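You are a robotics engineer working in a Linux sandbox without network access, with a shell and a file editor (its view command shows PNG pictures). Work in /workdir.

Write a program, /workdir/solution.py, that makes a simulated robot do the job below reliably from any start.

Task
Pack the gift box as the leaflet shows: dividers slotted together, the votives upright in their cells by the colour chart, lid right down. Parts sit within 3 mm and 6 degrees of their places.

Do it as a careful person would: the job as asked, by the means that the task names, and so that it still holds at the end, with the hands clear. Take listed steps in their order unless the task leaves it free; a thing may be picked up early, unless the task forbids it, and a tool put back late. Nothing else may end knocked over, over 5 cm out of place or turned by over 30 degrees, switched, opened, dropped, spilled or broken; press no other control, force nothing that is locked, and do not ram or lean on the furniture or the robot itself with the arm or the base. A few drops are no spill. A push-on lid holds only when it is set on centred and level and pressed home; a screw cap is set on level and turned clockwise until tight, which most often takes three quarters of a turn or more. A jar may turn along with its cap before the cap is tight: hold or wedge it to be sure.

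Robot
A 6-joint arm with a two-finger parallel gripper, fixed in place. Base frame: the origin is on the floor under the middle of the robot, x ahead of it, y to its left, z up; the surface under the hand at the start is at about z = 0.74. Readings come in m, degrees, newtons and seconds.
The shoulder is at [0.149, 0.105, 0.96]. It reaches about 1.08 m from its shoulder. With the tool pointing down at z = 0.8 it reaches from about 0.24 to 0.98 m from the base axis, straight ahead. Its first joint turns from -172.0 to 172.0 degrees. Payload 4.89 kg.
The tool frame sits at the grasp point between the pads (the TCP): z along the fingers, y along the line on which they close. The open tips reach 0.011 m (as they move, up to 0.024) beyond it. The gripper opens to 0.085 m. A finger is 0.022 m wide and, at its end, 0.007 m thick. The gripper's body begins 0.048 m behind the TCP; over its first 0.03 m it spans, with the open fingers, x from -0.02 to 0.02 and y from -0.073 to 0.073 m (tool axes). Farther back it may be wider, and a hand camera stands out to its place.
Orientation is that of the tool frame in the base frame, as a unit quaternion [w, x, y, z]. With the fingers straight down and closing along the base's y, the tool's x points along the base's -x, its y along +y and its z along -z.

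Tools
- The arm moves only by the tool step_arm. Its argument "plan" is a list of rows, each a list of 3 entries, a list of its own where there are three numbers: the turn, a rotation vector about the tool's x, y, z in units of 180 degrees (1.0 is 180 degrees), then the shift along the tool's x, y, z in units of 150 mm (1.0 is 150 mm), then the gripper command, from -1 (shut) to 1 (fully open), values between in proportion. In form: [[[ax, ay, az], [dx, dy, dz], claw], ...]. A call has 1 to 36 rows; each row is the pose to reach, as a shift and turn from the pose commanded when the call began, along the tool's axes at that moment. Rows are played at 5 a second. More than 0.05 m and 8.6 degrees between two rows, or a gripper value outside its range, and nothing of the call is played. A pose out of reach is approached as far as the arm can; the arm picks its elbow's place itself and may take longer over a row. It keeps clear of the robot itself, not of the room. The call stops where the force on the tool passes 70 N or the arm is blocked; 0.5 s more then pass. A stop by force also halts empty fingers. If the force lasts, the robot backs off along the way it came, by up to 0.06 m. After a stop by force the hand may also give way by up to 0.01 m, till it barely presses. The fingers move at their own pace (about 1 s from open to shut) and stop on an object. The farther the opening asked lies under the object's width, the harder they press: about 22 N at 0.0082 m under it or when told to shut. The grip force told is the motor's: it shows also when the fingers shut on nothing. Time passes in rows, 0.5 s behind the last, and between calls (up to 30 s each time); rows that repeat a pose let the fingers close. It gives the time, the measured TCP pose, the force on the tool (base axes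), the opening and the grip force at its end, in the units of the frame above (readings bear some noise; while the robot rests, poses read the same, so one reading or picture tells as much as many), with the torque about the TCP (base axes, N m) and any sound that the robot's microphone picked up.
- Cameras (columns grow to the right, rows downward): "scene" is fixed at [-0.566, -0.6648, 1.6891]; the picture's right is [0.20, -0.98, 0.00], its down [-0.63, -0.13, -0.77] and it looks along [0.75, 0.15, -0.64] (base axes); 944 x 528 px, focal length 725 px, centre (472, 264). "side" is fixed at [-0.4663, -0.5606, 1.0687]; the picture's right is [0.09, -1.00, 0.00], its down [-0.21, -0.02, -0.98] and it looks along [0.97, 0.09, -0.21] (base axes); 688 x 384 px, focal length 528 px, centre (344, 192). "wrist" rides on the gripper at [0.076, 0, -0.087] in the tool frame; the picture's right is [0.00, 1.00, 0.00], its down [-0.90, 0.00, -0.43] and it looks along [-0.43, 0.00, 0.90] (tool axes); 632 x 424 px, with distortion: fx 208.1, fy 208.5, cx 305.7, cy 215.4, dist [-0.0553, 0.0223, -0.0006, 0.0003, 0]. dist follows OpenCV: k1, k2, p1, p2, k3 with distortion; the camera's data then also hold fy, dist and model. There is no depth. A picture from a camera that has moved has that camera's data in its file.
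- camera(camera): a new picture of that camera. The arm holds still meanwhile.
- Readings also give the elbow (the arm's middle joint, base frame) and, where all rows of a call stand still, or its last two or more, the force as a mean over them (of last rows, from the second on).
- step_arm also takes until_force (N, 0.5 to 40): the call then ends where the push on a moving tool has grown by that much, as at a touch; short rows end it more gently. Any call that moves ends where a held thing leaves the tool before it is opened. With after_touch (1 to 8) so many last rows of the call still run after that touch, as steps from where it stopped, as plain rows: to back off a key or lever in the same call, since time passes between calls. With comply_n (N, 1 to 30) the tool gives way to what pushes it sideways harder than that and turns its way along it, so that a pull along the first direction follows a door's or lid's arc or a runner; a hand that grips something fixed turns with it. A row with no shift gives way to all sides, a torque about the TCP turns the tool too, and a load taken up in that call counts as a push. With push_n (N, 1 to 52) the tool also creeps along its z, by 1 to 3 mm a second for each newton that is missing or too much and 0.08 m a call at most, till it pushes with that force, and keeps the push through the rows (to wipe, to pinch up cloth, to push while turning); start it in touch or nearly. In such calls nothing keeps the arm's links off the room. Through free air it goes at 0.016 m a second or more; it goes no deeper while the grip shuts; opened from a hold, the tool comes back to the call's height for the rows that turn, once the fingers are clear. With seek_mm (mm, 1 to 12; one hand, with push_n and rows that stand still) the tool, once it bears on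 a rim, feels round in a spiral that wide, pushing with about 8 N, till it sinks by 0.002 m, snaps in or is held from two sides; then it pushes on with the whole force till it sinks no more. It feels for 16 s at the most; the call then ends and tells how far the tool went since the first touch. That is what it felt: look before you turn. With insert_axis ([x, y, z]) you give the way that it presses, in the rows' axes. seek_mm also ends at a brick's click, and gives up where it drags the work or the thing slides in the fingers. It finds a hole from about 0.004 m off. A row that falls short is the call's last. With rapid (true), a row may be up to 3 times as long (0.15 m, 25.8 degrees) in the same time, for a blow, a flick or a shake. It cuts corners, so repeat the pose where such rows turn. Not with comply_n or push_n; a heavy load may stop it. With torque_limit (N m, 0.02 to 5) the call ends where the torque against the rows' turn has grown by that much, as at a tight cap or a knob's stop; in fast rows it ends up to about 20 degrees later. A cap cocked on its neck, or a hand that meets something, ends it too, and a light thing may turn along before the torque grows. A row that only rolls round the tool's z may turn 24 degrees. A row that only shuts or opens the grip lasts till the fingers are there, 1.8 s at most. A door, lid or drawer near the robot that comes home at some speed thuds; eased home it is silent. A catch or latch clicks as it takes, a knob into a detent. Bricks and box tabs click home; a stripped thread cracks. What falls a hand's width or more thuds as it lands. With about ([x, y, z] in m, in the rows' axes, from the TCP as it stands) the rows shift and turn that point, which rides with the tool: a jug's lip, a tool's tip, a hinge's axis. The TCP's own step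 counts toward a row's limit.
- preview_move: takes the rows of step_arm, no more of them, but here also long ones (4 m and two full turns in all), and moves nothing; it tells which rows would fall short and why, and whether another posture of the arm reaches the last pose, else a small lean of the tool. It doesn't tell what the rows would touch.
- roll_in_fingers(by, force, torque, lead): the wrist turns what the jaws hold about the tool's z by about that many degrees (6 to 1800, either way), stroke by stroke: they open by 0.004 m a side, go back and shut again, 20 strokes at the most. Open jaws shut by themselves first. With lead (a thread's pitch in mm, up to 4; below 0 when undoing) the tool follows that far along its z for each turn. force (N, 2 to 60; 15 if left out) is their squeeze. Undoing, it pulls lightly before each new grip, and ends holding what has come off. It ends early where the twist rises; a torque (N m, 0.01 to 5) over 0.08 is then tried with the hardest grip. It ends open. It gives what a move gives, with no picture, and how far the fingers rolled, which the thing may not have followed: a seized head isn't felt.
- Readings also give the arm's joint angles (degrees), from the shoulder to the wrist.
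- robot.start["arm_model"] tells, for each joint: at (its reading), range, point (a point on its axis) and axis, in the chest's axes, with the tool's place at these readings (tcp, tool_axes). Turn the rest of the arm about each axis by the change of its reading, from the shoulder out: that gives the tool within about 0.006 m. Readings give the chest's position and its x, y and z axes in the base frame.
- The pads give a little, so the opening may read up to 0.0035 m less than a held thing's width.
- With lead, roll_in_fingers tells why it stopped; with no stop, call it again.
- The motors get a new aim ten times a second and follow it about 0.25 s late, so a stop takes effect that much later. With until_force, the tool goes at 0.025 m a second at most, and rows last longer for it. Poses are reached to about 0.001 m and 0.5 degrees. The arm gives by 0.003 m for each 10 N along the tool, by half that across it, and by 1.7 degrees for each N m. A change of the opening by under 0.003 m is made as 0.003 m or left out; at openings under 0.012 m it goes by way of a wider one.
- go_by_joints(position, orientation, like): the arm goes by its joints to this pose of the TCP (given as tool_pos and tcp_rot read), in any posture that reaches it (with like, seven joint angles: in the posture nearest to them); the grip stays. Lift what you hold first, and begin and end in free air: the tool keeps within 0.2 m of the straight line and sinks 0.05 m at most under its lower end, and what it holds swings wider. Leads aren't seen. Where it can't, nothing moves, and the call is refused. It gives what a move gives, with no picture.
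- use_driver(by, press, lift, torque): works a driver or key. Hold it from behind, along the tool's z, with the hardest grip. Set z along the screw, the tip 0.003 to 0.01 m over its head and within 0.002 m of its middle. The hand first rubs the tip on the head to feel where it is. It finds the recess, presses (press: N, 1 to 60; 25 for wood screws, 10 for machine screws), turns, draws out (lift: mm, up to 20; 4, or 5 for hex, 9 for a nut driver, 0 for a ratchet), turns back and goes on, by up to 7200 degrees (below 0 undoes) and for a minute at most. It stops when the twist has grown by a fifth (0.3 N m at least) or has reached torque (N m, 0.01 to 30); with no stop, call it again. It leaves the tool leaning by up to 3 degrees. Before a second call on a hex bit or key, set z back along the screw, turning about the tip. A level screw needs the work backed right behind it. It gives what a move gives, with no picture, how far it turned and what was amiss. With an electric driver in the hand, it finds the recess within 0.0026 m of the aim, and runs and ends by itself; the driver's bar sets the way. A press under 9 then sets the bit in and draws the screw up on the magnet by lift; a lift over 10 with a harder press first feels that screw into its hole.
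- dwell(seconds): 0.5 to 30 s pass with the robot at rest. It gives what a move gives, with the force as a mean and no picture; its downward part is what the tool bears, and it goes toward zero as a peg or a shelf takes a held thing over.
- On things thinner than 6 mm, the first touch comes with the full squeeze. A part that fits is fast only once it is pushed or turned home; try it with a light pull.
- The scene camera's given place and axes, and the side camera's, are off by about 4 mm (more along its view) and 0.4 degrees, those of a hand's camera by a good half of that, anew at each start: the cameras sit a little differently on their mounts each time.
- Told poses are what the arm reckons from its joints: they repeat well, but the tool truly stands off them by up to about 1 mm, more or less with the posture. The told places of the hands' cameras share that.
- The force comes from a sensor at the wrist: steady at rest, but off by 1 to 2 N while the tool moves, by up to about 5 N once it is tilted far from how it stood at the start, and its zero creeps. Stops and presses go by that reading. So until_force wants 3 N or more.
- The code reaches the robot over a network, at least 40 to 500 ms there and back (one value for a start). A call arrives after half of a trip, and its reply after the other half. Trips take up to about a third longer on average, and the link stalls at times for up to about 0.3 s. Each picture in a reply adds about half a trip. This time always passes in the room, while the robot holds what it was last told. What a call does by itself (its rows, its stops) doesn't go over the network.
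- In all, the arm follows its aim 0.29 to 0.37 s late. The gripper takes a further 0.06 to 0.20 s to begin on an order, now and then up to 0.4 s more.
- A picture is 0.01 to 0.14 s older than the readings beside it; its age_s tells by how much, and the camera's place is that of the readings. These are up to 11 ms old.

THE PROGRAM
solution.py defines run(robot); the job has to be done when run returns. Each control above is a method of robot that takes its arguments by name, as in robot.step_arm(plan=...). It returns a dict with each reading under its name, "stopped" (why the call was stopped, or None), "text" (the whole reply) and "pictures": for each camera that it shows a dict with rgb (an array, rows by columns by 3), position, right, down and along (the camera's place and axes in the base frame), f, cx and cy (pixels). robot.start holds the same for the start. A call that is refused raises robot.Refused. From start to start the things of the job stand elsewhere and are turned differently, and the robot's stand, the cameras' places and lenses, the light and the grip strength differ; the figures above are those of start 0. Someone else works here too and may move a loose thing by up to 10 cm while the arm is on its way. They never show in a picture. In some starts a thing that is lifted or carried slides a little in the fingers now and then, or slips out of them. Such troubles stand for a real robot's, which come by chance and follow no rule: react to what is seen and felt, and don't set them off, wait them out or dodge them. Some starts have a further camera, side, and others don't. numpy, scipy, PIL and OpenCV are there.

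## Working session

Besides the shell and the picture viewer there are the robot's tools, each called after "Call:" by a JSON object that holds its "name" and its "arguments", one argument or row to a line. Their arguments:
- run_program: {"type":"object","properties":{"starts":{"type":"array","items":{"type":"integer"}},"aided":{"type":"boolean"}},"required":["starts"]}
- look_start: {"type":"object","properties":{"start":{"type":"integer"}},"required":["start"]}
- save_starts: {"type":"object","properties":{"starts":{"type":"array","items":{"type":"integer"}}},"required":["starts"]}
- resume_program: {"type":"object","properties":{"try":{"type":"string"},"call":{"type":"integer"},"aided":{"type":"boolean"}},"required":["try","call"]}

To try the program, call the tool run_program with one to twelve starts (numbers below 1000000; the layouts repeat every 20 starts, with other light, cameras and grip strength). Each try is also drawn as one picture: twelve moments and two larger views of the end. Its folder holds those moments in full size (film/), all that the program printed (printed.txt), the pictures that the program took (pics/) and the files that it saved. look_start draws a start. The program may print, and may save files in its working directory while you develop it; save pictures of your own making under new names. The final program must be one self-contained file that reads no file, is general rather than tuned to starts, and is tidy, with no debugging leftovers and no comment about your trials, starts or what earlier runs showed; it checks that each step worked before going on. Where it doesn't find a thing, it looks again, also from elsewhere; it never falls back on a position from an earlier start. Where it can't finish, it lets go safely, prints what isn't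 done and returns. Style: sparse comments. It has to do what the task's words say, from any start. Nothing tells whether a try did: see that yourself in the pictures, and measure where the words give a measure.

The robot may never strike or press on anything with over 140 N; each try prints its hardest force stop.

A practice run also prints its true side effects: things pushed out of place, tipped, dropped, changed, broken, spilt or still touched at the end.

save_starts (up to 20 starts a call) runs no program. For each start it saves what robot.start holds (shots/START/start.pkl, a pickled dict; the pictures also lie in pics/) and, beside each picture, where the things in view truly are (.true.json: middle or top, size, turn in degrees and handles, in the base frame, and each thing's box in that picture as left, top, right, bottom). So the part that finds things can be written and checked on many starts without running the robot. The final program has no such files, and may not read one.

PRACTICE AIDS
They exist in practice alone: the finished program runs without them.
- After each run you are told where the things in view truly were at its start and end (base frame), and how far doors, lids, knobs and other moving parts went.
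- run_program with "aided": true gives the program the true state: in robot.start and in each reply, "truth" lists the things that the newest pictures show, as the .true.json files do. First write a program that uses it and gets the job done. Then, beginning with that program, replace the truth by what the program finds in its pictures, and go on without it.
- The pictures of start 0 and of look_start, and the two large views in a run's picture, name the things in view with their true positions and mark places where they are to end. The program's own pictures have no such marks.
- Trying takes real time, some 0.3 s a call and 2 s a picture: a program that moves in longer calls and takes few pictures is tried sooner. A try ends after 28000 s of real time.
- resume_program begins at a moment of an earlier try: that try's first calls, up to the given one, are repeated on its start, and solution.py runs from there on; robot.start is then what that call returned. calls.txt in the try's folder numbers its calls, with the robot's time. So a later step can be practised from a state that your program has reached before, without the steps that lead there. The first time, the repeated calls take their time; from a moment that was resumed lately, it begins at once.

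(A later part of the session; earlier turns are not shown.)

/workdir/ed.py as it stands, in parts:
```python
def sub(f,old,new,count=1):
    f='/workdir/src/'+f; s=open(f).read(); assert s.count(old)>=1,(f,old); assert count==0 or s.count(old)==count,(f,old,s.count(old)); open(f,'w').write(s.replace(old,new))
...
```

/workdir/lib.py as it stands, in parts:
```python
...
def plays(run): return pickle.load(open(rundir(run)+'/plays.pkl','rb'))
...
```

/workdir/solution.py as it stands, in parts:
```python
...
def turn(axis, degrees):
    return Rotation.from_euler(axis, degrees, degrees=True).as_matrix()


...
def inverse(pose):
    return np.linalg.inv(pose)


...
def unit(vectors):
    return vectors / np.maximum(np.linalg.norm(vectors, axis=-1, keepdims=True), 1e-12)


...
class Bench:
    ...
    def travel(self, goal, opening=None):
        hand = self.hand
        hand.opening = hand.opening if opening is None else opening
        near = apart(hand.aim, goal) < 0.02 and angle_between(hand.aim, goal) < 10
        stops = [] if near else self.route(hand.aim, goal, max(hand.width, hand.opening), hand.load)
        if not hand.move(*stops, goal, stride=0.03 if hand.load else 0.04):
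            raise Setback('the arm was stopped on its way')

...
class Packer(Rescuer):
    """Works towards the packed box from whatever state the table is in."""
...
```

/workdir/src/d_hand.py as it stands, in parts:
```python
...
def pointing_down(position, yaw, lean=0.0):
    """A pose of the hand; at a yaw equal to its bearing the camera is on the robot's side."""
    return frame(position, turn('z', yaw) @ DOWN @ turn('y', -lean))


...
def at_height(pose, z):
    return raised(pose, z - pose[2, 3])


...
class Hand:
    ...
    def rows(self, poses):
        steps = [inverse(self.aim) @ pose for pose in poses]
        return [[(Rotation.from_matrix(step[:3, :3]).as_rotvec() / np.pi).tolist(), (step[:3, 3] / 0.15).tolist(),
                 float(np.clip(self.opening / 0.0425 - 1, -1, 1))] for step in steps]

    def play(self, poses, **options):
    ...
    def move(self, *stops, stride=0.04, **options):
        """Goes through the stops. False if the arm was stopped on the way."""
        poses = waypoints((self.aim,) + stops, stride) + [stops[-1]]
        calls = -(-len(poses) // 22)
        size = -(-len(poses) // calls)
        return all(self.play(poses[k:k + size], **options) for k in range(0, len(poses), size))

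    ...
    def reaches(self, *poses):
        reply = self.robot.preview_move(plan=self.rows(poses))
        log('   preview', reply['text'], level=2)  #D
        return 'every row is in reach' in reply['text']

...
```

```bash
cd /workdir && cat src/z_debug.py build.py short.sh show.py lib.py ed.py stats.py
```

```text
import pickle
np.set_printoptions(suppress=True, linewidth=220)
DEBUG = {'truth': [], 'shots': [], 'lines': [], 'plays': []}


def ps(T):
    return f'({T[0,3]:.4f},{T[1,3]:.4f},{T[2,3]:.4f}) yaw {yaw_of(T):.2f} tilt {tilt_of(T):.1f}'


def log(*items, level=1):
    line = ' '.join(str(item) for item in items)
    DEBUG['lines'].append(line)
    if level == 0:
        print(line)


def keep(reply, view, hand):
    truth = reply.get('truth') or []
    if isinstance(truth, dict):
        truth = truth.get('things') or truth.get('wrist') or truth
        if isinstance(truth, dict):
            truth = truth.get('things', [])
    DEBUG['truth'] = truth
    picture = dict(reply['pictures']['wrist'])
    picture['rgb'] = cv2.imencode('.png', picture['rgb'])[1]
    DEBUG['shots'].append(dict(picture=picture, truth=truth, width=hand.width, mount=hand.mount, white=hand.white, t=hand.reading['t'], line=len(DEBUG['lines'])))
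    log('   shot', len(DEBUG['shots']) - 1, level=2)


def note(hand):
    DEBUG['plays'].append(dict(t=hand.reading['t'], pose=hand.pose, width=hand.width, truth=hand.reading.get('truth'), text=hand.reading['text'], line=len(DEBUG['lines'])))


import json, os
DEV = json.load(open('/workdir/dev.json')) if os.path.exists('/workdir/dev.json') else {}
RNG = np.random.default_rng()


def dev_offset(goal, holder):
    if 'offset' not in DEV or holder.kind != 'box':
        return goal
    a = RNG.uniform(0, 2 * np.pi)
    d, yaw = DEV['offset'][0] * np.array([np.cos(a), np.sin(a)]), RNG.choice([-1, 1]) * DEV['offset'][1]
    log('  offset', np.round(d, 1), yaw)
    return goal @ level(d[0] / 1e3, d[1] / 1e3, 0, yaw)


_play = Hand.play


def dev_play(self, poses, **options):
    """Lets go of the load at a random point of a carry, to practise the recoveries."""
    drops = DEV.get('drop', [])
    if self.load and drops and not options and getattr(self, 'carrying', False):
        if DEBUG.get('load') is not self.load:
            DEBUG['load'] = self.load
            DEBUG['at'] = None
            if self.load.kind == drops[0][0] and RNG.random() < drops[0][1] and not DEBUG.get('rescuing'):
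                DEBUG['at'] = RNG.uniform(*drops[0][2:4])
        if DEBUG['at'] is not None:
            goal, start = DEBUG['goal'], DEBUG['start']
            for k, pose in enumerate(poses):
                if 1 - apart(pose, goal) / apart(start, goal) >= DEBUG['at'] - 1e-6:
                    plan = self.rows(poses[:k + 3])
                    for row in plan[k:]:
                        row[2] = (self.width + 0.008) / 0.0425 - 1
                    self.reading = self.robot.step_arm(plan=plan)
                    self.aim, self.unsure = self.pose, True
                    log('DROPPED', self.load, round(DEBUG['at'], 2), self.reading['t'], level=0)
                    drops.pop(0)
                    DEBUG['dropped'] = 1
                    DEBUG['at'] = None
                    return _play(self, [self.aim] * 2)
    return _play(self, poses, **options)


Hand.play = dev_play
_travel = Bench.travel


def dev_travel(self, goal, opening=None):
    DEBUG['goal'], DEBUG['start'] = goal, self.hand.aim
    self.hand.carrying = True
    try:
        return _travel(self, goal, opening)
    finally:
        self.hand.carrying = False


Bench.travel = dev_travel


def err(pose, name, full=False):
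    name = {'box': 'gift box', 'card': 'card divider', 'lid': 'gift lid', 'rack': 'divider rack'}.get(name, name)
    half = {'gift box': .02, 'card divider': .015, 'votive': .028, 'gift lid': .042, 'divider rack': .011}[name]
    things = [t for t in DEBUG['truth'] if t['name'] == name]
    tag = f"#{len(DEBUG['shots']) - 1}"
    if not things:
        return tag
    centre = carry(pose, [0, 0, half])
    t = min(things, key=lambda t: np.linalg.norm(t['centre'] - centre))
    period = 180 if 'divider' in name else 90
    return f"{tag} [truth-est {np.round((t['centre'] - centre) * 1e3, 1)} yaw {0 if name == 'votive' else wrap(t['yaw'] - yaw_of(pose), period):.1f} tilt {t['tilt']}]"


def dump():
    pickle.dump(DEBUG['shots'], open('shots.pkl', 'wb'))
    open('log.txt', 'w').write('\n'.join(DEBUG['lines']) + '\n')
    pickle.dump(DEBUG['plays'], open('plays.pkl', 'wb'))
import sys,glob,re
final=len(sys.argv)>1 and sys.argv[1]=='final'
text=''.join(open(f).read() for f in sorted(glob.glob('/workdir/src/*.py')) if not (final and 'z_debug' in f))
if final: text=''.join(l for l in text.splitlines(True) if not l.rstrip().endswith('#D'))
compile(text,'solution.py','exec')
open('/workdir/solution.py','w').write(text); print(len(text.splitlines()),'lines')
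#!/bin/bash
# short.sh RUN START from-pattern lines
sed -n "/$3/,\$p" /workdir/runs/$(printf %03d $1)_start$2/log.txt | grep -v -E '^   (shot|preview every)|^(pink|blue|yellow|box|lid|chart|leaflet|rack) ' | { if [ "$5" = p ]; then cat; else grep -v '^   play'; fi; } | head -$4 | cut -c1-${6:-175}
from lib import *
S=shots(sys.argv[1]); idx=[int(a) for a in sys.argv[2:]]
sc=1.4 if len(idx)<=4 else 1
sheet([draw(view_of(S[i]),scale=sc,text=f"#{i} t={S[i]['t']}") for i in idx],2 if len(idx)<=4 else 3)
import glob
for f in sorted(glob.glob('/workdir/src/*.py')): exec(compile(open(f).read(),f,'exec'))
import pickle,json,time,sys
np.set_printoptions(suppress=True,linewidth=200,precision=4)
def rundir(run):
    a,_,b=str(run).partition('.')
    return sorted(glob.glob(f'/workdir/runs/{int(a):03d}_start'+(b or '*')))[0]
def shots(run): return pickle.load(open(rundir(run)+'/shots.pkl','rb'))
def plays(run): return pickle.load(open(rundir(run)+'/plays.pkl','rb'))
def view_of(s,mount=None):
    p=dict(s['picture']); p['rgb']=cv2.imdecode(p['rgb'],1)
    v=View(p,s['mount'] if mount is None else mount,s['width'],s['white']); v.raw=p['rgb']; return v
def draw(v,sets=(),scale=2,crop=None,mask=False,text=None):
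    im=v.raw[...,::-1].copy()
    if mask: im[v.hidden>0]=im[v.hidden>0]//2+np.uint8([60,0,60])
    x0,y0,x1,y1=crop or (0,0,im.shape[1],im.shape[0])
    im=cv2.resize(im[y0:y1,x0:x1],None,fx=scale,fy=scale,interpolation=cv2.INTER_CUBIC)
    for pts,col in sets:
        uv=pts if np.shape(pts)[-1]==2 else v.project(pts)
        for u in (uv-[x0,y0]+.5)*scale-.5: cv2.circle(im,(int(u[0]*8),int(u[1]*8)),8,col,-1,cv2.LINE_AA,3)
    if text: cv2.putText(im,str(text),(5,18),0,.6,(0,0,255),2)
    return im
def sheet(ims,cols=2,name='a'):
    h=max(i.shape[0] for i in ims); w=max(i.shape[1] for i in ims)
    ims=[cv2.copyMakeBorder(i,0,h-i.shape[0],0,w-i.shape[1],0) for i in ims]
    ims+=[np.zeros_like(ims[0])]*(-len(ims)%cols)
    cv2.imwrite(f'/workdir/pics/{name}.png',np.vstack([np.hstack(ims[k:k+cols]) for k in range(0,len(ims),cols)]))
def sub(f,old,new,count=1):
    f='/workdir/src/'+f; s=open(f).read(); assert s.count(old)>=1,(f,old); assert count==0 or s.count(old)==count,(f,old,s.count(old)); open(f,'w').write(s.replace(old,new))
def block(f,start,end,new):
    f='/workdir/src/'+f; s=open(f).read(); a=s.index(start); b=len(s) if end is None else s.index(end,a+1); open(f,'w').write(s[:a]+new+s[b:])
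import sys,glob,re,collections,numpy as np
D=collections.defaultdict(list)
for r in sys.argv[1].split(','):
  for f in sorted(glob.glob(f'/workdir/runs/{int(r):03d}_*/log.txt')):
    tag=f.split('/')[-2].replace('_start','.').lstrip('0')
    for l in open(f):
        w=l.split()
        def add(k,v): D[k].append((float(v),tag))
        if m:=re.match(r'(box|lid|rack|chart|leaflet) ([\d.]+) \(.*,0\.7400\) yaw -?\d+\.00 tilt 0.0(.*)',l): add('find '+m[1]+(' close' if m[3].strip() else ''),m[2])
        elif m:=re.match(r'lid ([\d.]+) ',l): add('lid share',m[1])
        elif m:=re.match(r'(pink|blue|yellow) ([\d.]+) ([\d.]+)',l):
            if float(m[2])>.8: add('votive score',m[2]); add('votive share '+m[1],m[3])
            else: add('votive other score',m[2])
        elif m:=re.match(r'  sight (\w+).* ([\d.]+) \[ *(\S+) +(\S+)',l.split('#')[0]): add('sight '+m[1],m[2]); add('sight shift '+m[1],np.hypot(float(m[3]),float(m[4])))
        elif m:=re.match(r'  refit (\w+) ([\d.]+)',l): add('refit '+m[1],m[2])
        elif m:=re.match(r'  sits \w+ votive (\S+) (\S+) (\S+) \[',l): add('sits share',m[1]); add('sits colour',m[2]); add('sits off',m[3])
        elif m:=re.match(r'  slot \S+ ([\d.]+) ([\d.]+) \[(.*?)\]',l):
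            if float(m[1])>.5: add('slot share',m[1]); add('slot ends',m[2]); d=np.mean([float(x) for x in m[3].split()]); add('dip up' if d>.17 else 'dip down',d)
        elif m:=re.match(r'  held ([\d.]+)',l): add('held',m[1])
        elif m:=re.match(r'  tamped (\S+)',l): add('tamped',m[1])
        elif m:=re.match(r'  placed ([\d.]+) \[ *(\S+) +(\S+) +(\S+?) *\] (\S+)',l): add('lid placed share',m[1]); add('lid placed xy',np.hypot(float(m[2]),float(m[3]))); add('lid placed z',m[4]); add('lid placed tilt',m[5])
        elif m:=re.match(r'calibrated .*\[([\d. ]+)\] #',l): add('calib',min(map(float,m[1].split())))
for k,v in sorted(D.items()):
    v.sort(); print(f'{k:22s} n={len(v):4d} low',' '.join(f'{a:.2f}' for a,b in v[:4]),f'({v[0][1]}) med {v[len(v)//2][0]:.2f} high',' '.join(f'{a:.2f}' for a,b in v[-3:]),f'({v[-1][1]})')
```

View /workdir/start0/pics/000_scene.png

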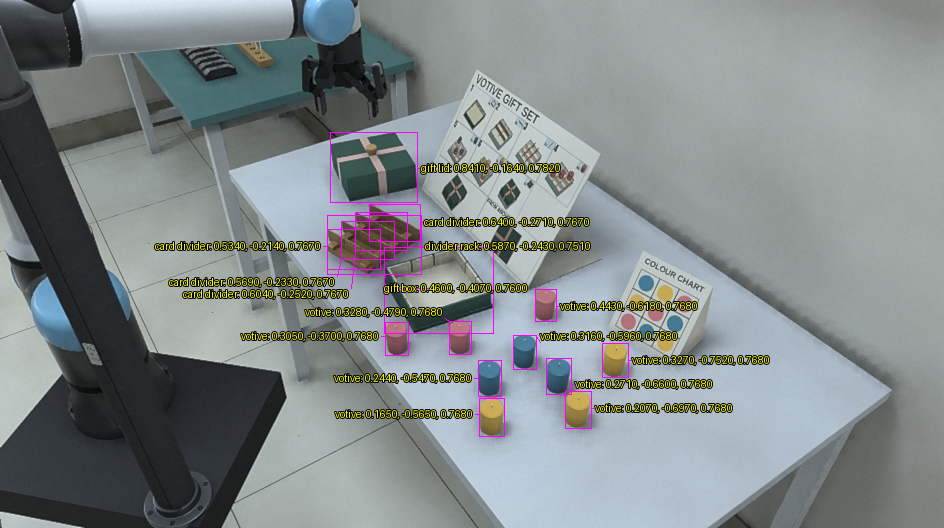

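```bash
cd /workdir && ls runs | tail -20 && ./short.sh 21 54 DROPPED 140 n 200
```

```text
016_start42
016_start43
017_start44
017_start45
017_start46
018_start44
018_start47
018_start48
018_start49
019_start50
019_start51
019_start52
019_start53
019_start54
019_start55
020_start52
021_start44
021_start47
021_start48
021_start54
DROPPED divider (slots up) 0.3 61.3
SETBACK the divider (slots up) slipped out of the fingers
  refit rack 0.5 shift [ 0. -0.  0.] 1.39 #20 [truth-est [-0.1  0.2  0. ] yaw 0.6 tilt 0]
  slot -0.06 1.0 1.0 [0.02 0.01] 1.4 #20 [truth-est [0.2 0.  0.1] yaw 0.4 tilt 180]
  slot -0.02 1.0 1.0 [0.02 0.01] 0.8 #20 [truth-est [-0.3 -0.2  0. ] yaw 0.5 tilt 180]
  slot 0.02 1.0 1.0 [0.36 0.38] 1.0 #20 [truth-est [ 0.1 -0.5  0. ] yaw 0.5 tilt 0]
  slot 0.06 0.12 0.0 [0.13 0.27] 10.5 #20 [truth-est [ 43.8 -14.7   0.8] yaw 1.2 tilt 0]
  stray density 0.23 0.446 -0.317
  stray density 0.15 0.446 -0.318
  slots [0.56 1.05] 0.88
STRAY divider (slots up) (0.4599,-0.2702,0.7621) yaw 73.07 tilt 0.1  [ 0.1 -0.8 -0.1] yaw -0.1 tilt 0]
  option 5.25 (0.4599,-0.2703,0.7988) yaw 73.07 tilt 179.9 -64 0.0136 0.0356
GRIP  5.33 0.024 [0.    0.    0.037] lean 0 roll 0
  grip 0.0024 38.6
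  refit rack 0.58 shift [0.1 0.2 0. ] 0.08 #29 [truth-est [-0.2  0.   0. ] yaw 0.5 tilt 0]
  slot -0.06 1.0 1.0 [] 1.5 #29 [truth-est [0.3 0.  0.1] yaw 0.4 tilt 180]
  slot -0.02 1.0 1.0 [0.03 0.  ] 0.8 #29 [truth-est [-0.4 -0.3  0.1] yaw 0.5 tilt 180]
  slot 0.02 1.0 1.0 [0.36 0.36] 1.0 #29 [truth-est [ 0.1 -0.5  0.1] yaw 0.5 tilt 0]
  slot 0.06 0.0 0.0 [0.08 0.11] 0.0 #29 [truth-est [ 38.3 -12.1   0. ] yaw 0.5 tilt 0]
  held 1.0 [-0.3 -0.2  0. ] [-0.   -0.    0.02] #30 [truth-est [-0.6 -0.2  0.8] yaw 0.4 tilt 0]
   pressed -0.1 [-0.4, 0.2, 4.9]
  seated [ 1.3  1.  23.4] [-0.4, 0.2, 4.9]
  refit rack 0.48 shift [-5.  5.  0.] 1.42 #35 [truth-est [-0.1 -0.   0. ] yaw 0.6 tilt 0]
  slot -0.06 0.63 1.0 [0.   0.01] 0.8 #35 [truth-est [-0.3 -0.3  0.1] yaw -0.5 tilt 180]
  slot -0.02 1.0 1.0 [0.01 0.05] 0.9 #35 [truth-est [-0.3 -0.4  0.1] yaw 0.5 tilt 180]
  slot 0.02 1.0 1.0 [0.36 0.33] 0.7 #35 [truth-est [ 0.1 -0.7  0.1] yaw 0.5 tilt 0]
  slot 0.06 0.0 0.0 [0.12 0.13] 0.0 #35 [truth-est [ 38.4 -12.2   0. ] yaw 0.6 tilt 0]
  stray density 0.34 0.638 -0.196
  stray density 0.23 0.619 -0.21
  slots [0.47 1.15] 0.93
STRAY divider (slots up) (0.6040,-0.2555,0.7816) yaw -106.92 tilt 0.2  [-0.  -0.6  0.4] yaw -0.1 tilt 0]
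  option 5.13 (0.6040,-0.2554,0.8183) yaw 73.08 tilt 179.8 -72 0.0235 0.0551
GRIP  5.33 0.024 [0.    0.    0.037] lean 0 roll 0
  grip 0.0024 38.1
  refit rack 0.6 shift [-0.1 -0.3  0. ] -0.01 #44 [truth-est [-0.   0.3  0. ] yaw 0.6 tilt 0]
  slot -0.06 1.0 1.0 [] 1.6 #44 [truth-est [-0.  -0.4  0.1] yaw -0.4 tilt 180]
  slot -0.02 1.0 1.0 [0.03 0.01] 1.4 #44 [truth-est [-0.1 -0.2  0.1] yaw 0.5 tilt 180]
  slot 0.02 1.0 1.0 [0.34 0.4 ] 1.0 #44 [truth-est [ 0.2 -0.5  0.1] yaw 0.6 tilt 0]
  slot 0.06 0.0 0.0 [0.09 0.12] 0.0 #44 [truth-est [ 38.5 -11.9   0. ] yaw 0.6 tilt 0]
  held 1.0 [0.4 0.1 0. ] [ 0.   -0.   -0.01] #45 [truth-est [ 0.1 -1.1  0.7] yaw 0.3 tilt 0]
   pressed -0.1 [0.2, 0.8, 7.1]
  seated [ 1.7  1.9 29.6] [0.2, 0.8, 7.1]
  refit rack 0.5 shift [-4.9  4.9  0. ] 1.34 #50 [truth-est [-0.1  0.4  0. ] yaw -0.3 tilt 0]
  slot -0.06 0.93 1.0 [0.09 0.03] 6.0 #50 [truth-est [ 0.9 -0.5  0.1] yaw -0.5 tilt 171]
  slot -0.02 1.0 1.0 [0.02 0.04] 0.8 #50 [truth-est [-0.2 -0.   0.1] yaw -0.4 tilt 180]
  slot 0.02 1.0 1.0 [0.35 0.32] 1.0 #50 [truth-est [ 0.3 -0.3  0.1] yaw -0.4 tilt 0]
  slot 0.06 0.0 0.0 [0.12 0.13] 0.0 #50 [truth-est [ 38.4 -11.8   0. ] yaw -0.3 tilt 0]
  stray density 0.0 0.055 -0.806
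  stray density 0.06 0.626 -0.2
  stray density 0.02 0.626 -0.197
  slots [1.18 0.59] 0.82
STRAY divider (slots up) (0.6055,-0.2660,0.7818) yaw -106.75 tilt 171.9  [ 0.6 -0.6  0.1] yaw -0.3 tilt 171]
  option 0.94 (0.6064,-0.2663,0.7884) yaw 73.25 tilt 171.9 -71 0.0085 0.0226
GRIP  1.33 0.024 [ 0.    -0.    -0.007] lean 8 roll 0
  grip 0.0048 43.3
  spots [[-0.06, -0.68], [-0.03, -0.63], [0.56, -0.05], [-0.05, -0.72], [0.57, -0.01], [0.89, -0.27], [0.59, -0.08], [-0.1, -0.69], [0.62, 0.05], [0.52, -0.06]] 0.148
  option -0.28 (-0.0601,-0.6892,0.7738) yaw 30.00 tilt 155.0 -43 0.0402 0.0053
  down [-0.4 -0.  -0.7] [3.1, -0.6, 1.6] (-0.0601,-0.6892,0.7738) yaw 30.00 tilt 155.0
  refit rack 0.67 shift [4.1 0.1 0. ] 1.33 #71 [truth-est [-0.2  0.3  0. ] yaw -0.3 tilt 0]
  slot -0.06 0.0 0.0 [0.02 0.01] 0.0 #71 [truth-est [-37.6  11.5   0. ] yaw -0.3 tilt 180]
  slot -0.02 1.0 1.0 [0.04 0.02] 1.2 #71 [truth-est [0.5 0.  0.1] yaw -0.4 tilt 180]
  slot 0.02 1.0 1.0 [0.3  0.37] 0.9 #71 [truth-est [0.1 0.4 0. ] yaw -0.3 tilt 0]
  slot 0.06 0.0 0.0 [0.1  0.13] 0.0 #71 [truth-est [ 38.3 -10.9   0. ] yaw -0.3 tilt 0]
  stray density 0.84 -0.06 -0.678
   preview would fall short: row 1 (row 1: the arm would meet the robot's body; short by 0.025 m and 54.0 degrees; another posture of the arm reaches the last pose)
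   preview would fall short: row 1 (row 1: the arm would meet the robot's body; short by 0.051 m and 63.0 degrees; another posture of the arm reaches the last pose)
   preview would fall short: row 1 (row 1: the arm would meet the robot's body; short by 0.032 m and 39.0 degrees; no clear posture reaches the last pose from here; it does with the tool turned by [4.
   preview would fall short: row 1 (row 1: the arm would meet the robot's body; short by 0.06 m and 47.0 degrees; no clear posture reaches the last pose from here; it does with the tool turned by [4.0
   preview would fall short: row 1 (row 1: the arm would meet the robot's body; short by 0.032 m and 24.0 degrees; no clear posture reaches the last pose from here; it does with the tool turned by [9.
   preview would fall short: row 1 (row 1: the arm would meet the robot's body; short by 0.062 m and 28.0 degrees; no clear posture reaches the last pose from here; it does with the tool turned by [-3
  stray density 0.71 -0.036 -0.669
  slots [0.53 0.22] 0.5
  slots [0.53 0.21] 0.49
  slots [0.53 0.22] 0.5
  slots [0.22 0.54] 0.49
STRAY divider (slots up) (-0.0622,-0.6677,0.7473) yaw -152.70 tilt 87.1  [ 2.3 -3.  -7.1] yaw 2.7 tilt 90]
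  option 2.68 (-0.0543,-0.6794,0.7667) yaw 27.30 tilt 174.2 -46 0.0475 0.0033
GRIP light 2.82 0.046 [ 0.    -0.019  0.015] lean 6 roll 0
  grip 0.0299 4.4
  option 1.78 (0.6830,-0.0894,0.8236) yaw -76.96 tilt 180.0 123 0.0983 0.0618
   preview would fall short: row 3, 4, 5 (row 3: joint 6 at its end (1 is at the shoulder); short by 0.107 m and 52.0 degrees; another posture of the arm reaches the last pose)
  option 0.73 (0.7395,0.0012,0.8236) yaw -166.96 tilt 180.0 25 0.1783 0.0618
  lid 0.95 [-1.2  0.   0. ] #78 [truth-est [ 0.6 -0.6  0. ] yaw -0.1 tilt 0]
  down [ 0.7 -0.1  3.9] [0.1, 0.1, 0.9] (0.7382,0.0011,0.8236) yaw -166.88 tilt 180.0
  refit rack 0.7 shift [0.  0.1 0. ] 1.34 #85 [truth-est [-0.2  0.1  0. ] yaw -0.3 tilt 0]
  slot -0.06 0.0 0.0 [0.01 0.  ] 0.0 #85 [truth-est [-37.7  11.3   0. ] yaw -0.3 tilt 180]
  slot -0.02 1.0 1.0 [0.03 0.05] 1.2 #85 [truth-est [ 0.6 -0.3  0.1] yaw -0.3 tilt 180]
  slot 0.02 1.0 1.0 [0.35 0.34] 1.0 #85 [truth-est [0.1 0.3 0.1] yaw -0.4 tilt 0]
  slot 0.06 0.0 0.0 [0.11 0.1 ] 0.0 #85 [truth-est [ 38.3 -11.1   0. ] yaw -0.3 tilt 0]
  stray density 0.89 0.739 0.007
  stray density 0.65 0.74 0.003
  slots [0.04 3.31] 0.99
STRAY divider (slots up) (0.7428,0.0178,0.8048) yaw -166.86 tilt 88.3  [ 0.8 -0.2 -0.2] yaw -0.1 tilt 90]
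  option -1.49 (0.7461,0.0038,0.8270) yaw -166.86 tilt 178.3 25 0.0032 0.0651
GRIP light -0.48 0.046 [ 0.    -0.022  0.015] lean 2 roll 0
  grip 0.0299 6.3
  option 2.82 (0.6823,-0.0899,0.8266) yaw 103.11 tilt 180.0 -57 0.0996 0.0648
  lid 0.95 [-0.9  0.1  0. ] #93 [truth-est [ 1.  -0.3  0. ] yaw 0.0 tilt 0]
  down [0.1 0.1 0.5] [0.7, 0.2, 1.9] (0.6814,-0.0896,0.8266) yaw 102.97 tilt 180.0
  refit rack 0.68 shift [-0.1 -0.   0. ] 1.38 #100 [truth-est [-0.1  0.1  0. ] yaw -0.4 tilt 0]
  slot -0.06 0.0 0.0 [0.02 0.03] 0.0 #100 [truth-est [-37.6  11.3   0. ] yaw -0.4 tilt 180]
  slot -0.02 1.0 1.0 [0.02 0.03] 1.0 #100 [truth-est [ 0.6 -0.1  0.1] yaw -0.3 tilt 180]
  slot 0.02 1.0 1.0 [0.34 0.35] 1.0 #100 [truth-est [0.2 0.5 0. ] yaw -0.4 tilt 0]
  slot 0.06 0.0 0.0 [0.12 0.11] 0.0 #100 [truth-est [ 38.4 -11.    0. ] yaw -0.4 tilt 0]
  stray density 0.97 0.687 -0.09
  stray density 0.65 0.68 -0.079
  slots [0.06 2.94] 0.98
STRAY divider (slots up) (0.6959,-0.0859,0.8059) yaw -77.09 tilt 91.7  [ 0.8  0.2 -0.4] yaw 0.1 tilt 90]
  option 2.44 (0.6672,-0.0924,0.8166) yaw 102.91 tilt 128.3 -57 0.008 0.0465
GRIP  3.73 0.024 [0.    0.    0.037] lean 52 roll 40
  grip 0.0024 38.1
  refit rack 0.59 shift [0.  0.2 0. ] -0.02 #109 [truth-est [-0.1 -0.   0. ] yaw -0.4 tilt 0]
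  slot -0.06 0.0 0.0 [] 0.0 #109 [truth-est [-37.6  11.2   0. ] yaw -0.4 tilt 180]
  slot -0.02 1.0 1.0 [0.01 0.01] 0.9 #109 [truth-est [ 0.6 -0.2  0. ] yaw -0.4 tilt 180]
  slot 0.02 1.0 1.0 [0.34 0.39] 1.1 #109 [truth-est [-0.   0.2  0.1] yaw -0.3 tilt 0]
  slot 0.06 0.0 0.0 [0.11 0.13] 0.0 #109 [truth-est [ 38.4 -11.2   0. ] yaw -0.4 tilt 0]
  held 1.0 [0.3 0.1 0. ] [ 0.   -0.   -0.09] #110 [truth-est [ 0.5 -0.4 -5.9] yaw 0.6 tilt 0]
   pressed -0.1 [-0.8, 0.8, 7.8]
  seated [ 0.3 -0.2  5.5] [-0.8, 0.8, 7.8]
  refit rack 0.53 shift [-0.2 -0.3  0. ] 1.4 #115 [truth-est [0.1 0.3 0. ] yaw 0.6 tilt 0]
  slot -0.06 1.0 1.0 [0.01 0.01] 1.5 #115 [truth-est [0.4 0.4 0.1] yaw -0.3 tilt 0]
  slot -0.02 1.0 1.0 [0.03 0.03] 1.0 #115 [truth-est [-0.3 -0.2  0.1] yaw -0.4 tilt 180]
  slot 0.02 1.0 1.0 [0.34 0.38] 1.0 #115 [truth-est [ 0.2 -0.6  0.1] yaw 0.6 tilt 0]
  slot 0.06 0.0 0.0 [0.09 0.11] 0.0 #115 [truth-est [ 38.6 -11.8   0. ] yaw 0.6 tilt 0]
  stray density 0.0 0.053 -0.808
  stray density 0.82 -0.006 -0.643
   preview would fall short: row 1 (row 1: joint 6 at its end (1 is at the shoulder); short by 0.468 m and 58.0 degrees; another posture of the arm reaches the last pose)
   preview would fall short: row 1 (row 1: joint 6 at its end (1 is at the shoulder); short by 0.454 m and 57.0 degrees; another posture of the arm reaches the last pose)
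   preview would fall short: row 1 (row 1: joint 6 at its end (1 is at the shoulder); short by 0.508 m and 75.0 degrees; another posture of the arm reaches the last pose)
   preview would fall short: row 1 (row 1: joint 6 at its end (1 is at the shoulder); short by 0.49 m and 74.0 degrees; another posture of the arm reaches the last pose)
   preview would fall short: row 1 (row 1: the arm would meet the robot's body; short by 0.002 m and 4.0 degrees; no clear posture reaches the last pose from here; it does with the tool turned by [6.0
   preview would fall short: row 1 (row 1: the arm would meet the robot's body; short by 0.088 m and 25.0 degrees; another posture of the arm reaches the last pose)
   preview would fall short: row 1 (row 1: the arm would meet the robot's body; short by 0.077 m and 24.0 degrees; another posture of the arm reaches the last pose)
   preview would fall short: row 1 (row 1: the arm would meet the robot's body; short by 0.088 m and 25.0 degrees; another posture of the arm reaches the last pose)
   preview would fall short: row 1 (row 1: the arm would meet the robot's body; short by 0.077 m and 24.0 degrees; another posture of the arm reaches the last pose)
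   preview would fall short: row 1 (row 1: the arm would meet the robot's body; short by 0.088 m and 25.0 degrees; another posture of the arm reaches the last pose)
   preview would fall short: row 1 (row 1: the arm would meet the robot's body; short by 0.077 m and 24.0 degrees; another posture of the arm reaches the last pose)
   preview would fall short: row 1 (row 1: the arm would meet the robot's body; short by 0.062 m and 68.0 degrees; another posture of the arm reaches the last pose)
   preview would fall short: row 1 (row 1: the arm would meet the robot's body; short by 0.059 m and 65.0 degrees; another posture of the arm reaches the last pose)
   preview would fall short: row 1 (row 1: the arm would meet the robot's body; short by 0.053 m and 44.0 degrees; no clear posture reaches the last pose from here; it does with the tool turned by [3.
```

```bash
cd /workdir && python3 show.py 21.54 105 106 107 115
```

```text
(no output)
```

View /workdir/pics/a.png

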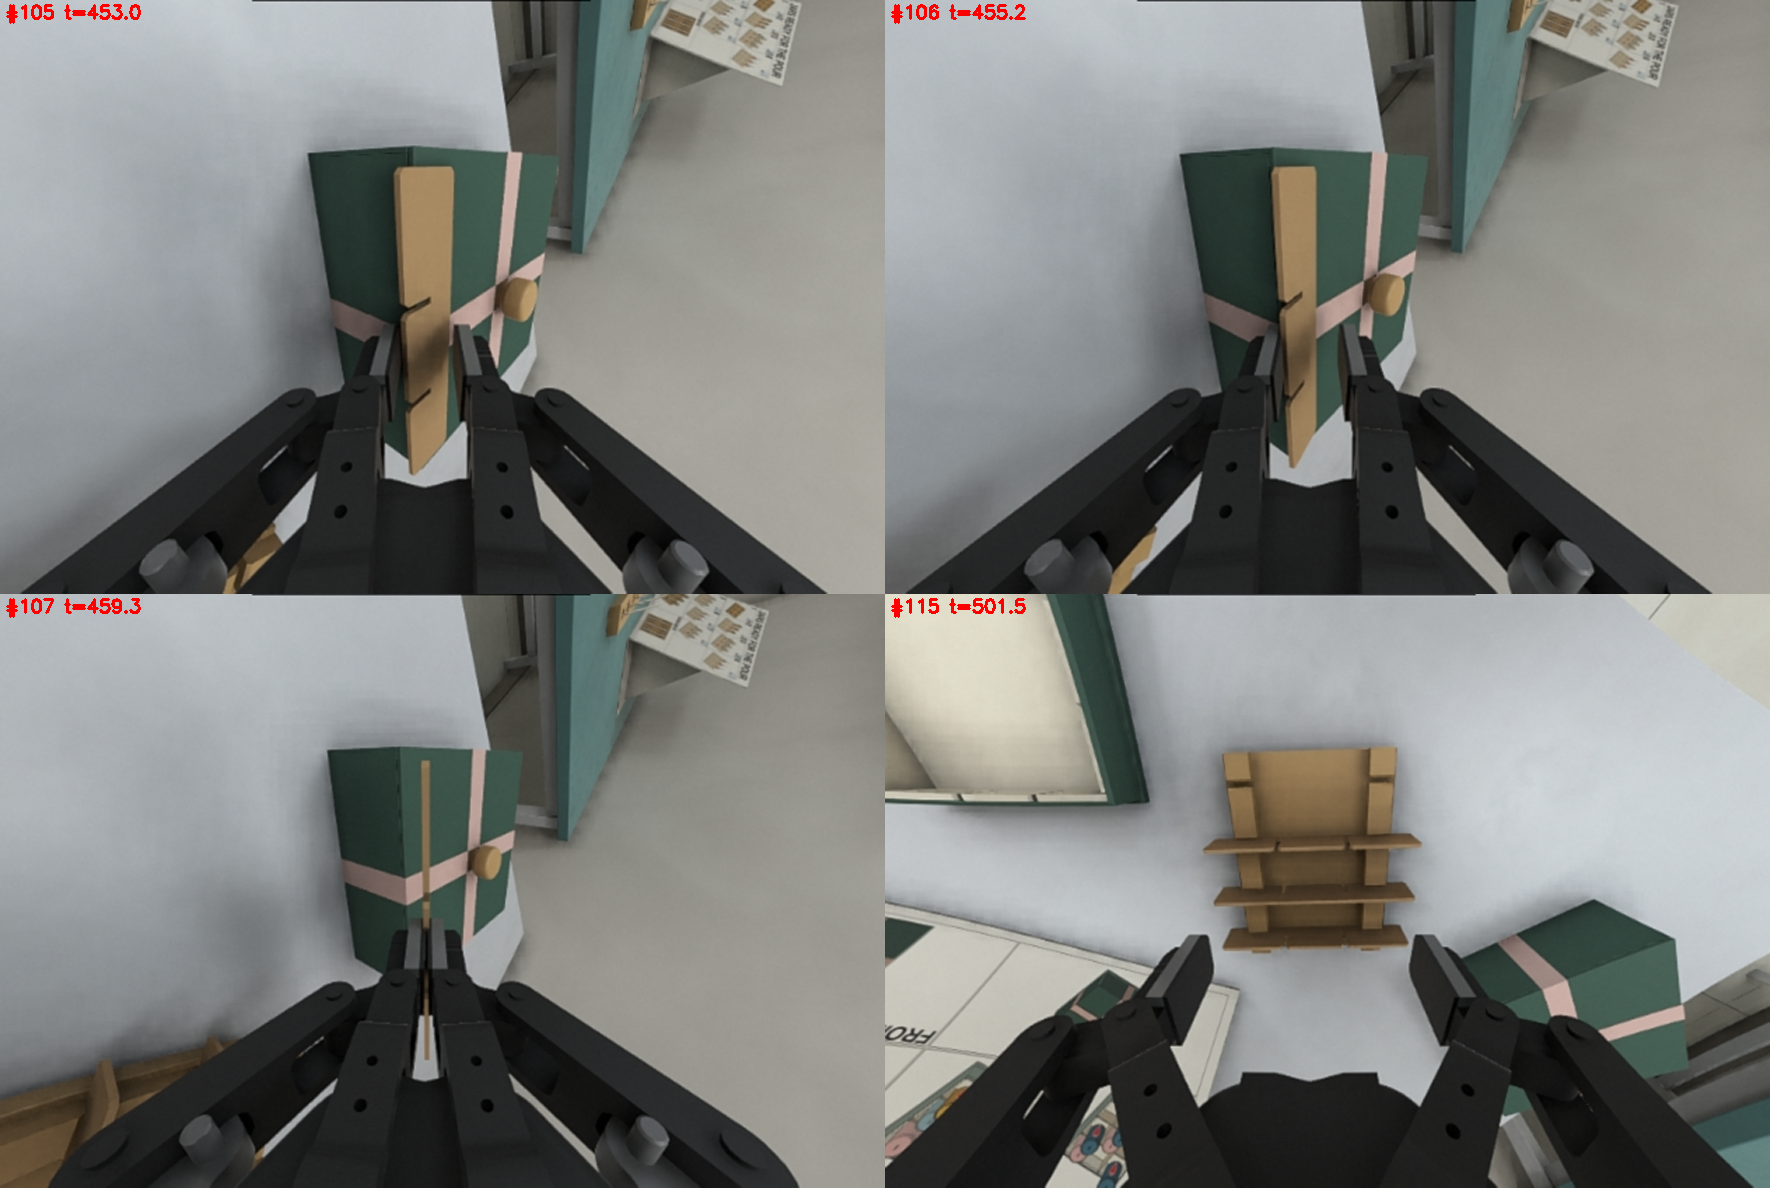

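```bash
cd /workdir && grep -n -E 'DRAG|farther' runs/021_start54/log.txt | head -5; n=$(grep -n -E 'farther' runs/021_start54/log.txt | head -1 | cut -d: -f1); sed -n "$((n-22)),$((n+4))p" runs/021_start54/log.txt | cut -c1-260
```

```text
649:DRAG [-0.019  0.005  0.   ]
828:DRAG [-0.019  0.005  0.   ]
1003:DRAG [-0.019  0.005  0.   ]
1012:SETBACK row 1 steps farther than a row can; nothing moved 742.7
1014:SETBACK row 1 steps farther than a row can; nothing moved 743.8
   play 6 {} 728.6 (-0.0040,-0.6479,0.9318) yaw 75.24 tilt 171.8 miss [0.1 0.8 0.7] 0.35 [0.5, -0.2, 0.5] 0.0853 
   shot 161
   preview would fall short: row 1 (row 1: the arm would meet the robot's body; short by 0.027 m and 48.0 degrees; no clear posture reaches the last pose from here; it does with the tool turned by [-7.0, 29.0, -5.0] degrees about the base axes)
   preview would fall short: row 1 (row 1: the arm would meet the robot's body; short by 0.055 m and 54.0 degrees; no clear posture reaches the last pose from here; it does with the tool turned by [-4.0, 14.0, -3.0] degrees about the base axes)
   preview would fall short: row 1 (row 1: the arm would meet the robot's body; short by 0.03 m and 33.0 degrees; no clear posture reaches the last pose from here; it does with the tool turned by [-8.0, 12.0, -4.0] degrees about the base axes)
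   preview would fall short: row 1 (row 1: the arm would meet the robot's body; short by 0.06 m and 38.0 degrees; no clear posture reaches the last pose from here; it does with the tool turned by [-8.0, 12.0, -4.0] degrees about the base axes)
   preview would fall short: row 1 (row 1: the arm would meet the robot's body; short by 0.029 m and 18.0 degrees; another posture of the arm reaches the last pose)
   preview would fall short: row 1 (row 1: the arm would meet the robot's body; short by 0.058 m and 21.0 degrees; another posture of the arm reaches the last pose)
  stray density 0.68 -0.04 -0.651
  slots [1.39 0.06] 1.0
STRAY divider (slots up) (-0.0899,-0.6644,0.7440) yaw -151.18 tilt 96.6  [ 0.7 -0.6 -1.3] yaw 0.2 tilt 90]
  option 0.0 (-0.0827,-0.6774,0.7654) yaw 118.82 tilt 180.0 48 0.0892 0.0036
   preview every row is in reach
DRAG [-0.019  0.005  0.   ]
   play 9 {} 732.9 (-0.0834,-0.6773,0.8132) yaw 118.66 tilt 179.7 miss [-0.7  0.1  0.8] 0.3 [-0.1, -0.1, 1.5] 0.0408 
   play 4 {} 734.5 (-0.0823,-0.6773,0.7870) yaw 118.92 tilt 179.9 miss [ 0.4  0.1 -0.4] 0.15 [-0.4, -0.2, 1.2] 0.0408 
   play 6 {'until_force': 3.5} 736.6 (-0.0832,-0.6778,0.7648) yaw 118.92 tilt 179.9 miss [-0.5 -0.4  2.4] 0.15 [0.4, -0.2, 1.7] 0.0408 stopped in row 6: the force on the tool changed by as much as was aske
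  short [-0.5 -0.4  2.4] [0.4, -0.2, 1.7]
   play 9 {'push_n': 3} 739.2 (-0.1020,-0.6726,0.7649) yaw 118.92 tilt 180.0 miss [0.5 0.  0.1] 0.11 [1.5, -0.3, 3.8] 0.0408 
   shot 162
   play 4 {} 741.0 (-0.1020,-0.6727,0.8144) yaw 118.92 tilt 179.9 miss [ 0.  -0.1 -0.5] 0.11 [0.0, -0.5, 0.8] 0.0408 
   play 12 {} 742.7 (-0.1023,-0.6724,0.8215) yaw 118.92 tilt 179.9 miss [-315.7 -236.7 -149.2] 19.03 [-0.1, -0.5, 0.5] 0.0853 
SETBACK row 1 steps farther than a row can; nothing moved 742.7
   play 12 {} 743.8 (-0.1023,-0.6724,0.8215) yaw 118.92 tilt 179.9 miss [-317.9 -238.6 -150.3] 19.17 [-0.2, -0.3, 0.9] 0.0853 
SETBACK row 1 steps farther than a row can; nothing moved 743.8
   play 12 {} 745.0 (-0.1023,-0.6724,0.8215) yaw 118.92 tilt 179.9 miss [-317.9 -238.6 -150.3] 19.17 [-0.2, -0.4, 0.6] 0.0853 
SETBACK row 1 steps farther than a row can; nothing moved 745.0
```

```bash
cd /workdir && python3 - <<'E'
from lib import *
P=plays('21.54')
for p in P:
    if 741<p['t']<744: print(p['text'][:900]); print()
E
grep -h 'would fall short' runs/0{1[5-9],2*}_*/log.txt | sed -E 's/.*\(row [0-9]+: ([^;]*);.*/\1/' | sort | uniq -c
```

```text
t: 742.7
tool_pos: [-0.1023, -0.6724, 0.8215]
tcp_rot: [0.0, 0.508, 0.861, -0.001]
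contact_force: [-0.1, -0.5, 0.5]
torque: [0.08, -0.02, -0.02]
gripper_width: 0.0853
gripper_force: 0.1
joint angles: [-114.7, 38.0, 0.0, 88.1, 126.2, 90.1, -53.6]
elbow: [-0.043, -0.2407, 1.295]
out of reach, approached as far as the arm can: row 1 (row 1: the arm would meet the robot's body; short by 0.008 m and 0.0 degrees)
joints allow a turn about the tool's z of: [220.0, -120.0]
chest position: [0.0, 0.0001, 0.96]
chest axes: [[1.0, 0.0, 0.0], [0.0, 1.0, 0.0], [0.0, 0.0, 1.0]]

t: 743.8
tool_pos: [-0.1023, -0.6724, 0.8215]
tcp_rot: [0.0, 0.508, 0.861, -0.001]
contact_force: [-0.2, -0.3, 0.9]
torque: [0.06, -0.03, -0.02]
gripper_width: 0.0853
gripper_force: 0.0
joint angles: [-114.7, 38.0, 0.0, 88.1, 126.2, 90.1, -53.6]
elbow: [-0.043, -0.2407, 1.295]
out of reach, approached as far as the arm can: row 1 (row 1: the arm would meet the robot's body; short by 0.013 m and 0.0 degrees)
joints allow a turn about the tool's z of: [220.0, -120.0]
chest position: [0.0, 0.0001, 0.96]
chest axes: [[1.0, 0.0, 0.0], [0.0, 1.0, 0.0], [0.0, 0.0, 1.0]]

     10 joint 3 at its end (1 is at the shoulder)
     16 joint 6 at its end (1 is at the shoulder)
      2 the arm is stretched
    113 the arm would meet the robot's body
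```

```bash
cd /workdir && python3 - <<'E'
import json,glob,numpy as np
rows=[]
for f in sorted(glob.glob('shots/*/pics/*scene*.true.json')+glob.glob('shots/*/*scene*.true.json')):
    d=json.load(open(f)); th=d['things'] if isinstance(d,dict) else d
    def br(t): c=t.get('centre') or t.get('middle'); return np.degrees(np.arctan2(c[1],c[0])),np.hypot(c[0],c[1])
    v=[br(t) for t in th if t['name']=='votive']
    o={t['name']:np.round(br(t),2).tolist() for t in th if t['name'] in('gift box','gift lid','divider rack')}
    print(f.split('/')[1],len(v),np.round(min(v),2),np.round(max(v,key=lambda x:x[1]),2),np.round(min(v,key=lambda x:x[1]),2),o)
E
cat probe.py
```

```text
0 9 [-73.72   0.59] [-66.5    0.82] [-50.5    0.48] {'gift box': [-41.5, 0.61], 'gift lid': [-11.03, 0.86], 'divider rack': [-22.49, 0.64]}
1 9 [-84.86   0.75] [-67.27   0.83] [-64.91   0.47] {'gift box': [-44.61, 0.52], 'gift lid': [-3.02, 0.7], 'divider rack': [-21.66, 0.59]}
10 9 [-72.47   0.52] [-68.76   0.66] [-50.77   0.42] {'gift box': [-26.77, 0.5], 'gift lid': [3.31, 0.85]}
11 9 [-62.64   0.68] [-42.85   0.81] [-43.14   0.52] {'gift box': [-30.99, 0.71], 'gift lid': [2.38, 0.89], 'divider rack': [-17.47, 0.77]}
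12 9 [-86.83   0.61] [-68.1    0.76] [-60.06   0.4 ] {'gift box': [-41.03, 0.55], 'gift lid': [-7.41, 0.78]}
13 9 [-71.59   0.71] [-52.31   0.77] [-47.19   0.43] {'gift box': [-32.55, 0.6], 'gift lid': [-2.4, 0.88]}
14 9 [-82.5    0.68] [-75.57   0.77] [-68.39   0.46] {'gift box': [-47.79, 0.54], 'gift lid': [-5.52, 0.76]}
15 9 [-64.41   0.5 ] [-50.23   0.81] [-64.41   0.5 ] {'gift box': [-29.86, 0.62], 'gift lid': [0.96, 0.83], 'divider rack': [-13.89, 0.68]}
16 9 [-73.21   0.7 ] [-73.21   0.7 ] [-65.3    0.45] {'gift box': [-31.98, 0.58], 'gift lid': [-1.21, 0.8]}
17 9 [-68.4    0.58] [-38.19   0.75] [-47.43   0.5 ] {'gift box': [-31.53, 0.63], 'gift lid': [-1.7, 0.91]}
18 9 [-70.95   0.59] [-68.77   0.82] [-54.48   0.52] {'gift box': [-37.48, 0.75], 'gift lid': [-11.3, 0.95]}
19 9 [-82.28   0.54] [-70.56   0.79] [-63.83   0.52] {'gift box': [-40.41, 0.59], 'gift lid': [-7.41, 0.87], 'divider rack': [-16.51, 0.56]}
2 9 [-66.31   0.64] [-58.67   0.73] [-27.82   0.45] {'gift box': [-30.65, 0.6], 'gift lid': [-3.68, 0.86], 'divider rack': [-16.01, 0.7]}
3 9 [-76.92   0.51] [-70.9    0.71] [-34.33   0.42] {'gift box': [-34.53, 0.55], 'gift lid': [-0.81, 0.78]}
4 9 [-78.56   0.52] [-59.6    0.68] [-58.76   0.47] {'gift box': [-34.39, 0.53], 'gift lid': [-1.61, 0.78]}
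5 9 [-81.87   0.57] [-68.5   0.7] [-60.03   0.41] {'gift box': [-34.51, 0.56], 'gift lid': [-6.37, 0.82]}
6 9 [-71.68   0.77] [-59.98   0.85] [-55.68   0.56] {'gift box': [-40.07, 0.66], 'gift lid': [-7.5, 0.87]}
7 9 [-71.09   0.72] [-61.1    0.83] [-40.33   0.56] {'gift box': [-34.8, 0.71], 'gift lid': [-11.14, 0.98], 'divider rack': [-21.46, 0.78]}
8 9 [-79.99   0.48] [-62.06   0.71] [-61.75   0.43] {'gift box': [-41.48, 0.47], 'gift lid': [-5.53, 0.78]}
9 9 [-75.52   0.56] [-67.63   0.75] [-54.06   0.51] {'gift box': [-36.48, 0.55], 'gift lid': [-5.14, 0.83]}
import numpy as np
def run(robot):
    s = robot.start
    print(s['text'][:500])
    r = robot.camera(camera='scene')
    r2 = robot.camera(camera='wrist')
    seen=set()
    for rr in (r, r2):
        t = rr.get('truth') or []
        if isinstance(t, dict): t = t.get('things') or t
        if isinstance(t, dict): t = sum([v if isinstance(v, list) else v.get('things', []) for v in t.values()], [])
        for x in t:
            if x['name'] != 'leaflet' and (x['name'],tuple(x['centre'])) not in seen:
                seen.add((x['name'],tuple(x['centre'])))
                print(x['name'], x['centre'], x.get('yaw'), x.get('tilt'))
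```

```bash
cd /workdir && python3 - <<'E'
from ed import *
sub('d_hand.py','''        steps = [inverse(self.aim) @ pose for pose in poses]
        return [[(Rotation.from_matrix(step[:3, :3]).as_rotvec() / np.pi).tolist(), (step[:3, 3] / 0.15).tolist(),
                 float(np.clip(self.opening / 0.0425 - 1, -1, 1))] for step in steps]
''','''        rows, last = [], np.zeros(3)
        for step in inverse(self.aim) @ np.array(poses):
            spin = Rotation.from_matrix(step[:3, :3]).as_rotvec() / np.pi
            last = min(spin, spin - 2 * unit(spin), key=lambda option: np.linalg.norm(option - last))
            rows.append([last.tolist(), (step[:3, 3] / 0.15).tolist(), float(np.clip(self.opening / 0.0425 - 1, -1, 1))])
        return rows
''')
E
python3 build.py && cat >> solution.py <<'E'

def run(robot):
    job = Packer(robot); hand = job.hand
    hand.move(at_height(hand.aim, 1.09))
    job.travel(pointing_down((0.3, -0.5, 1.0), -60))
    for tw in (-90, 0, 90):
        for r in (0.45, 0.6, 0.8):
            line = f'tw {tw} r {r}: '
            for z in (0.79, 0.88, 1.09):
                last = None
                for b in (-80, -85, -90, -95, -100, -105, -110, -120):
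                    goal = pointing_down((*(turn('z', b)[:2, 0] * r), z), b - 12 + tw)
                    mid = pointing_down((*(turn('z', -70)[:2, 0] * r), z), -70 - 12 + tw)
                    if not hand.reaches(mid, goal): break
                    last = b
                line += f' z {z}: {last}'
            print(line)
E
```

```text
1732 lines
```

Call:
{"name": "run_program", "arguments": {
  "starts": [12]
}}

```text
start 12: the program ran to its end; ended at 16 s after 140 calls; force stops 0; side effects: none; picture: runs/022_start12/film.png
truly, at the start (base frame, m): gift box middle [0.416, -0.362, 0.76], turned 139.0 degrees; card divider middle [0.48, -0.169, 0.767], turned -129.0 degrees; card divider middle [0.511, -0.194, 0.767], turned -129.0 degrees; card divider middle [0.542, -0.219, 0.767], turned -129.0 degrees; card divider middle [0.573, -0.245, 0.767], turned -129.0 degrees; votive middle [0.234, -0.438, 0.768], turned 86.0 degrees; votive middle [0.358, -0.499, 0.768], turned 134.0 degrees; votive middle [0.357, -0.594, 0.768], turned 18.0 degrees; votive middle [0.201, -0.349, 0.768], turned -26.0 degrees; votive middle [0.149, -0.481, 0.768], turned 24.0 degrees; votive middle [0.291, -0.54, 0.768], turned 32.0 degrees; votive middle [0.034, -0.614, 0.768], turned -20.0 degrees; votive middle [0.201, -0.529, 0.768], turned 16.0 degrees; votive middle [0.285, -0.709, 0.768], turned -148.0 degrees; gift lid middle [0.769, -0.1, 0.782], turned -95.0 degrees; colour chart middle [0.37, -0.778, 0.809], turned -130.0 degrees
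truly, at the end (base frame, m): gift box middle [0.416, -0.362, 0.76], turned 139.0 degrees; card divider middle [0.48, -0.169, 0.767], turned -129.0 degrees; card divider middle [0.511, -0.194, 0.767], turned -129.0 degrees; card divider middle [0.542, -0.219, 0.767], turned -129.0 degrees; card divider middle [0.573, -0.245, 0.767], turned -129.0 degrees; votive middle [0.234, -0.438, 0.768], turned 86.0 degrees; votive middle [0.358, -0.499, 0.768], turned 134.0 degrees; votive middle [0.357, -0.594, 0.768], turned 18.0 degrees; votive middle [0.201, -0.349, 0.768], turned -26.0 degrees; votive middle [0.149, -0.481, 0.768], turned 24.0 degrees; votive middle [0.291, -0.54, 0.768], turned 32.0 degrees; votive middle [0.034, -0.614, 0.768], turned -20.0 degrees; votive middle [0.201, -0.529, 0.768], turned 16.0 degrees; votive middle [0.285, -0.709, 0.768], turned -148.0 degrees; gift lid middle [0.769, -0.1, 0.782], turned -95.0 degrees; colour chart middle [0.37, -0.778, 0.809], turned -130.0 degrees
tw -90 r 0.45:  z 0.79: -85 z 0.88: -90 z 1.09: -85
tw -90 r 0.6:  z 0.79: -90 z 0.88: -90 z 1.09: -90
tw -90 r 0.8:  z 0.79: -120 z 0.88: -110 z 1.09: -110
tw 0 r 0.45:  z 0.79: -85 z 0.88: -90 z 1.09: -85
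tw 0 r 0.6:  z 0.79: -90 z 0.88: -90 z 1.09: -90
tw 0 r 0.8:  z 0.79: -120 z 0.88: -110 z 1.09: -110
tw 90 r 0.45:  z 0.79: -85 z 0.88: -90 z 1.09: -85
tw 90 r 0.6:  z 0.79: -90 z 0.88: -90 z 1.09: -90
tw 90 r 0.8:  z 0.79: -120 z 0.88: -110 z 1.09: -110
```

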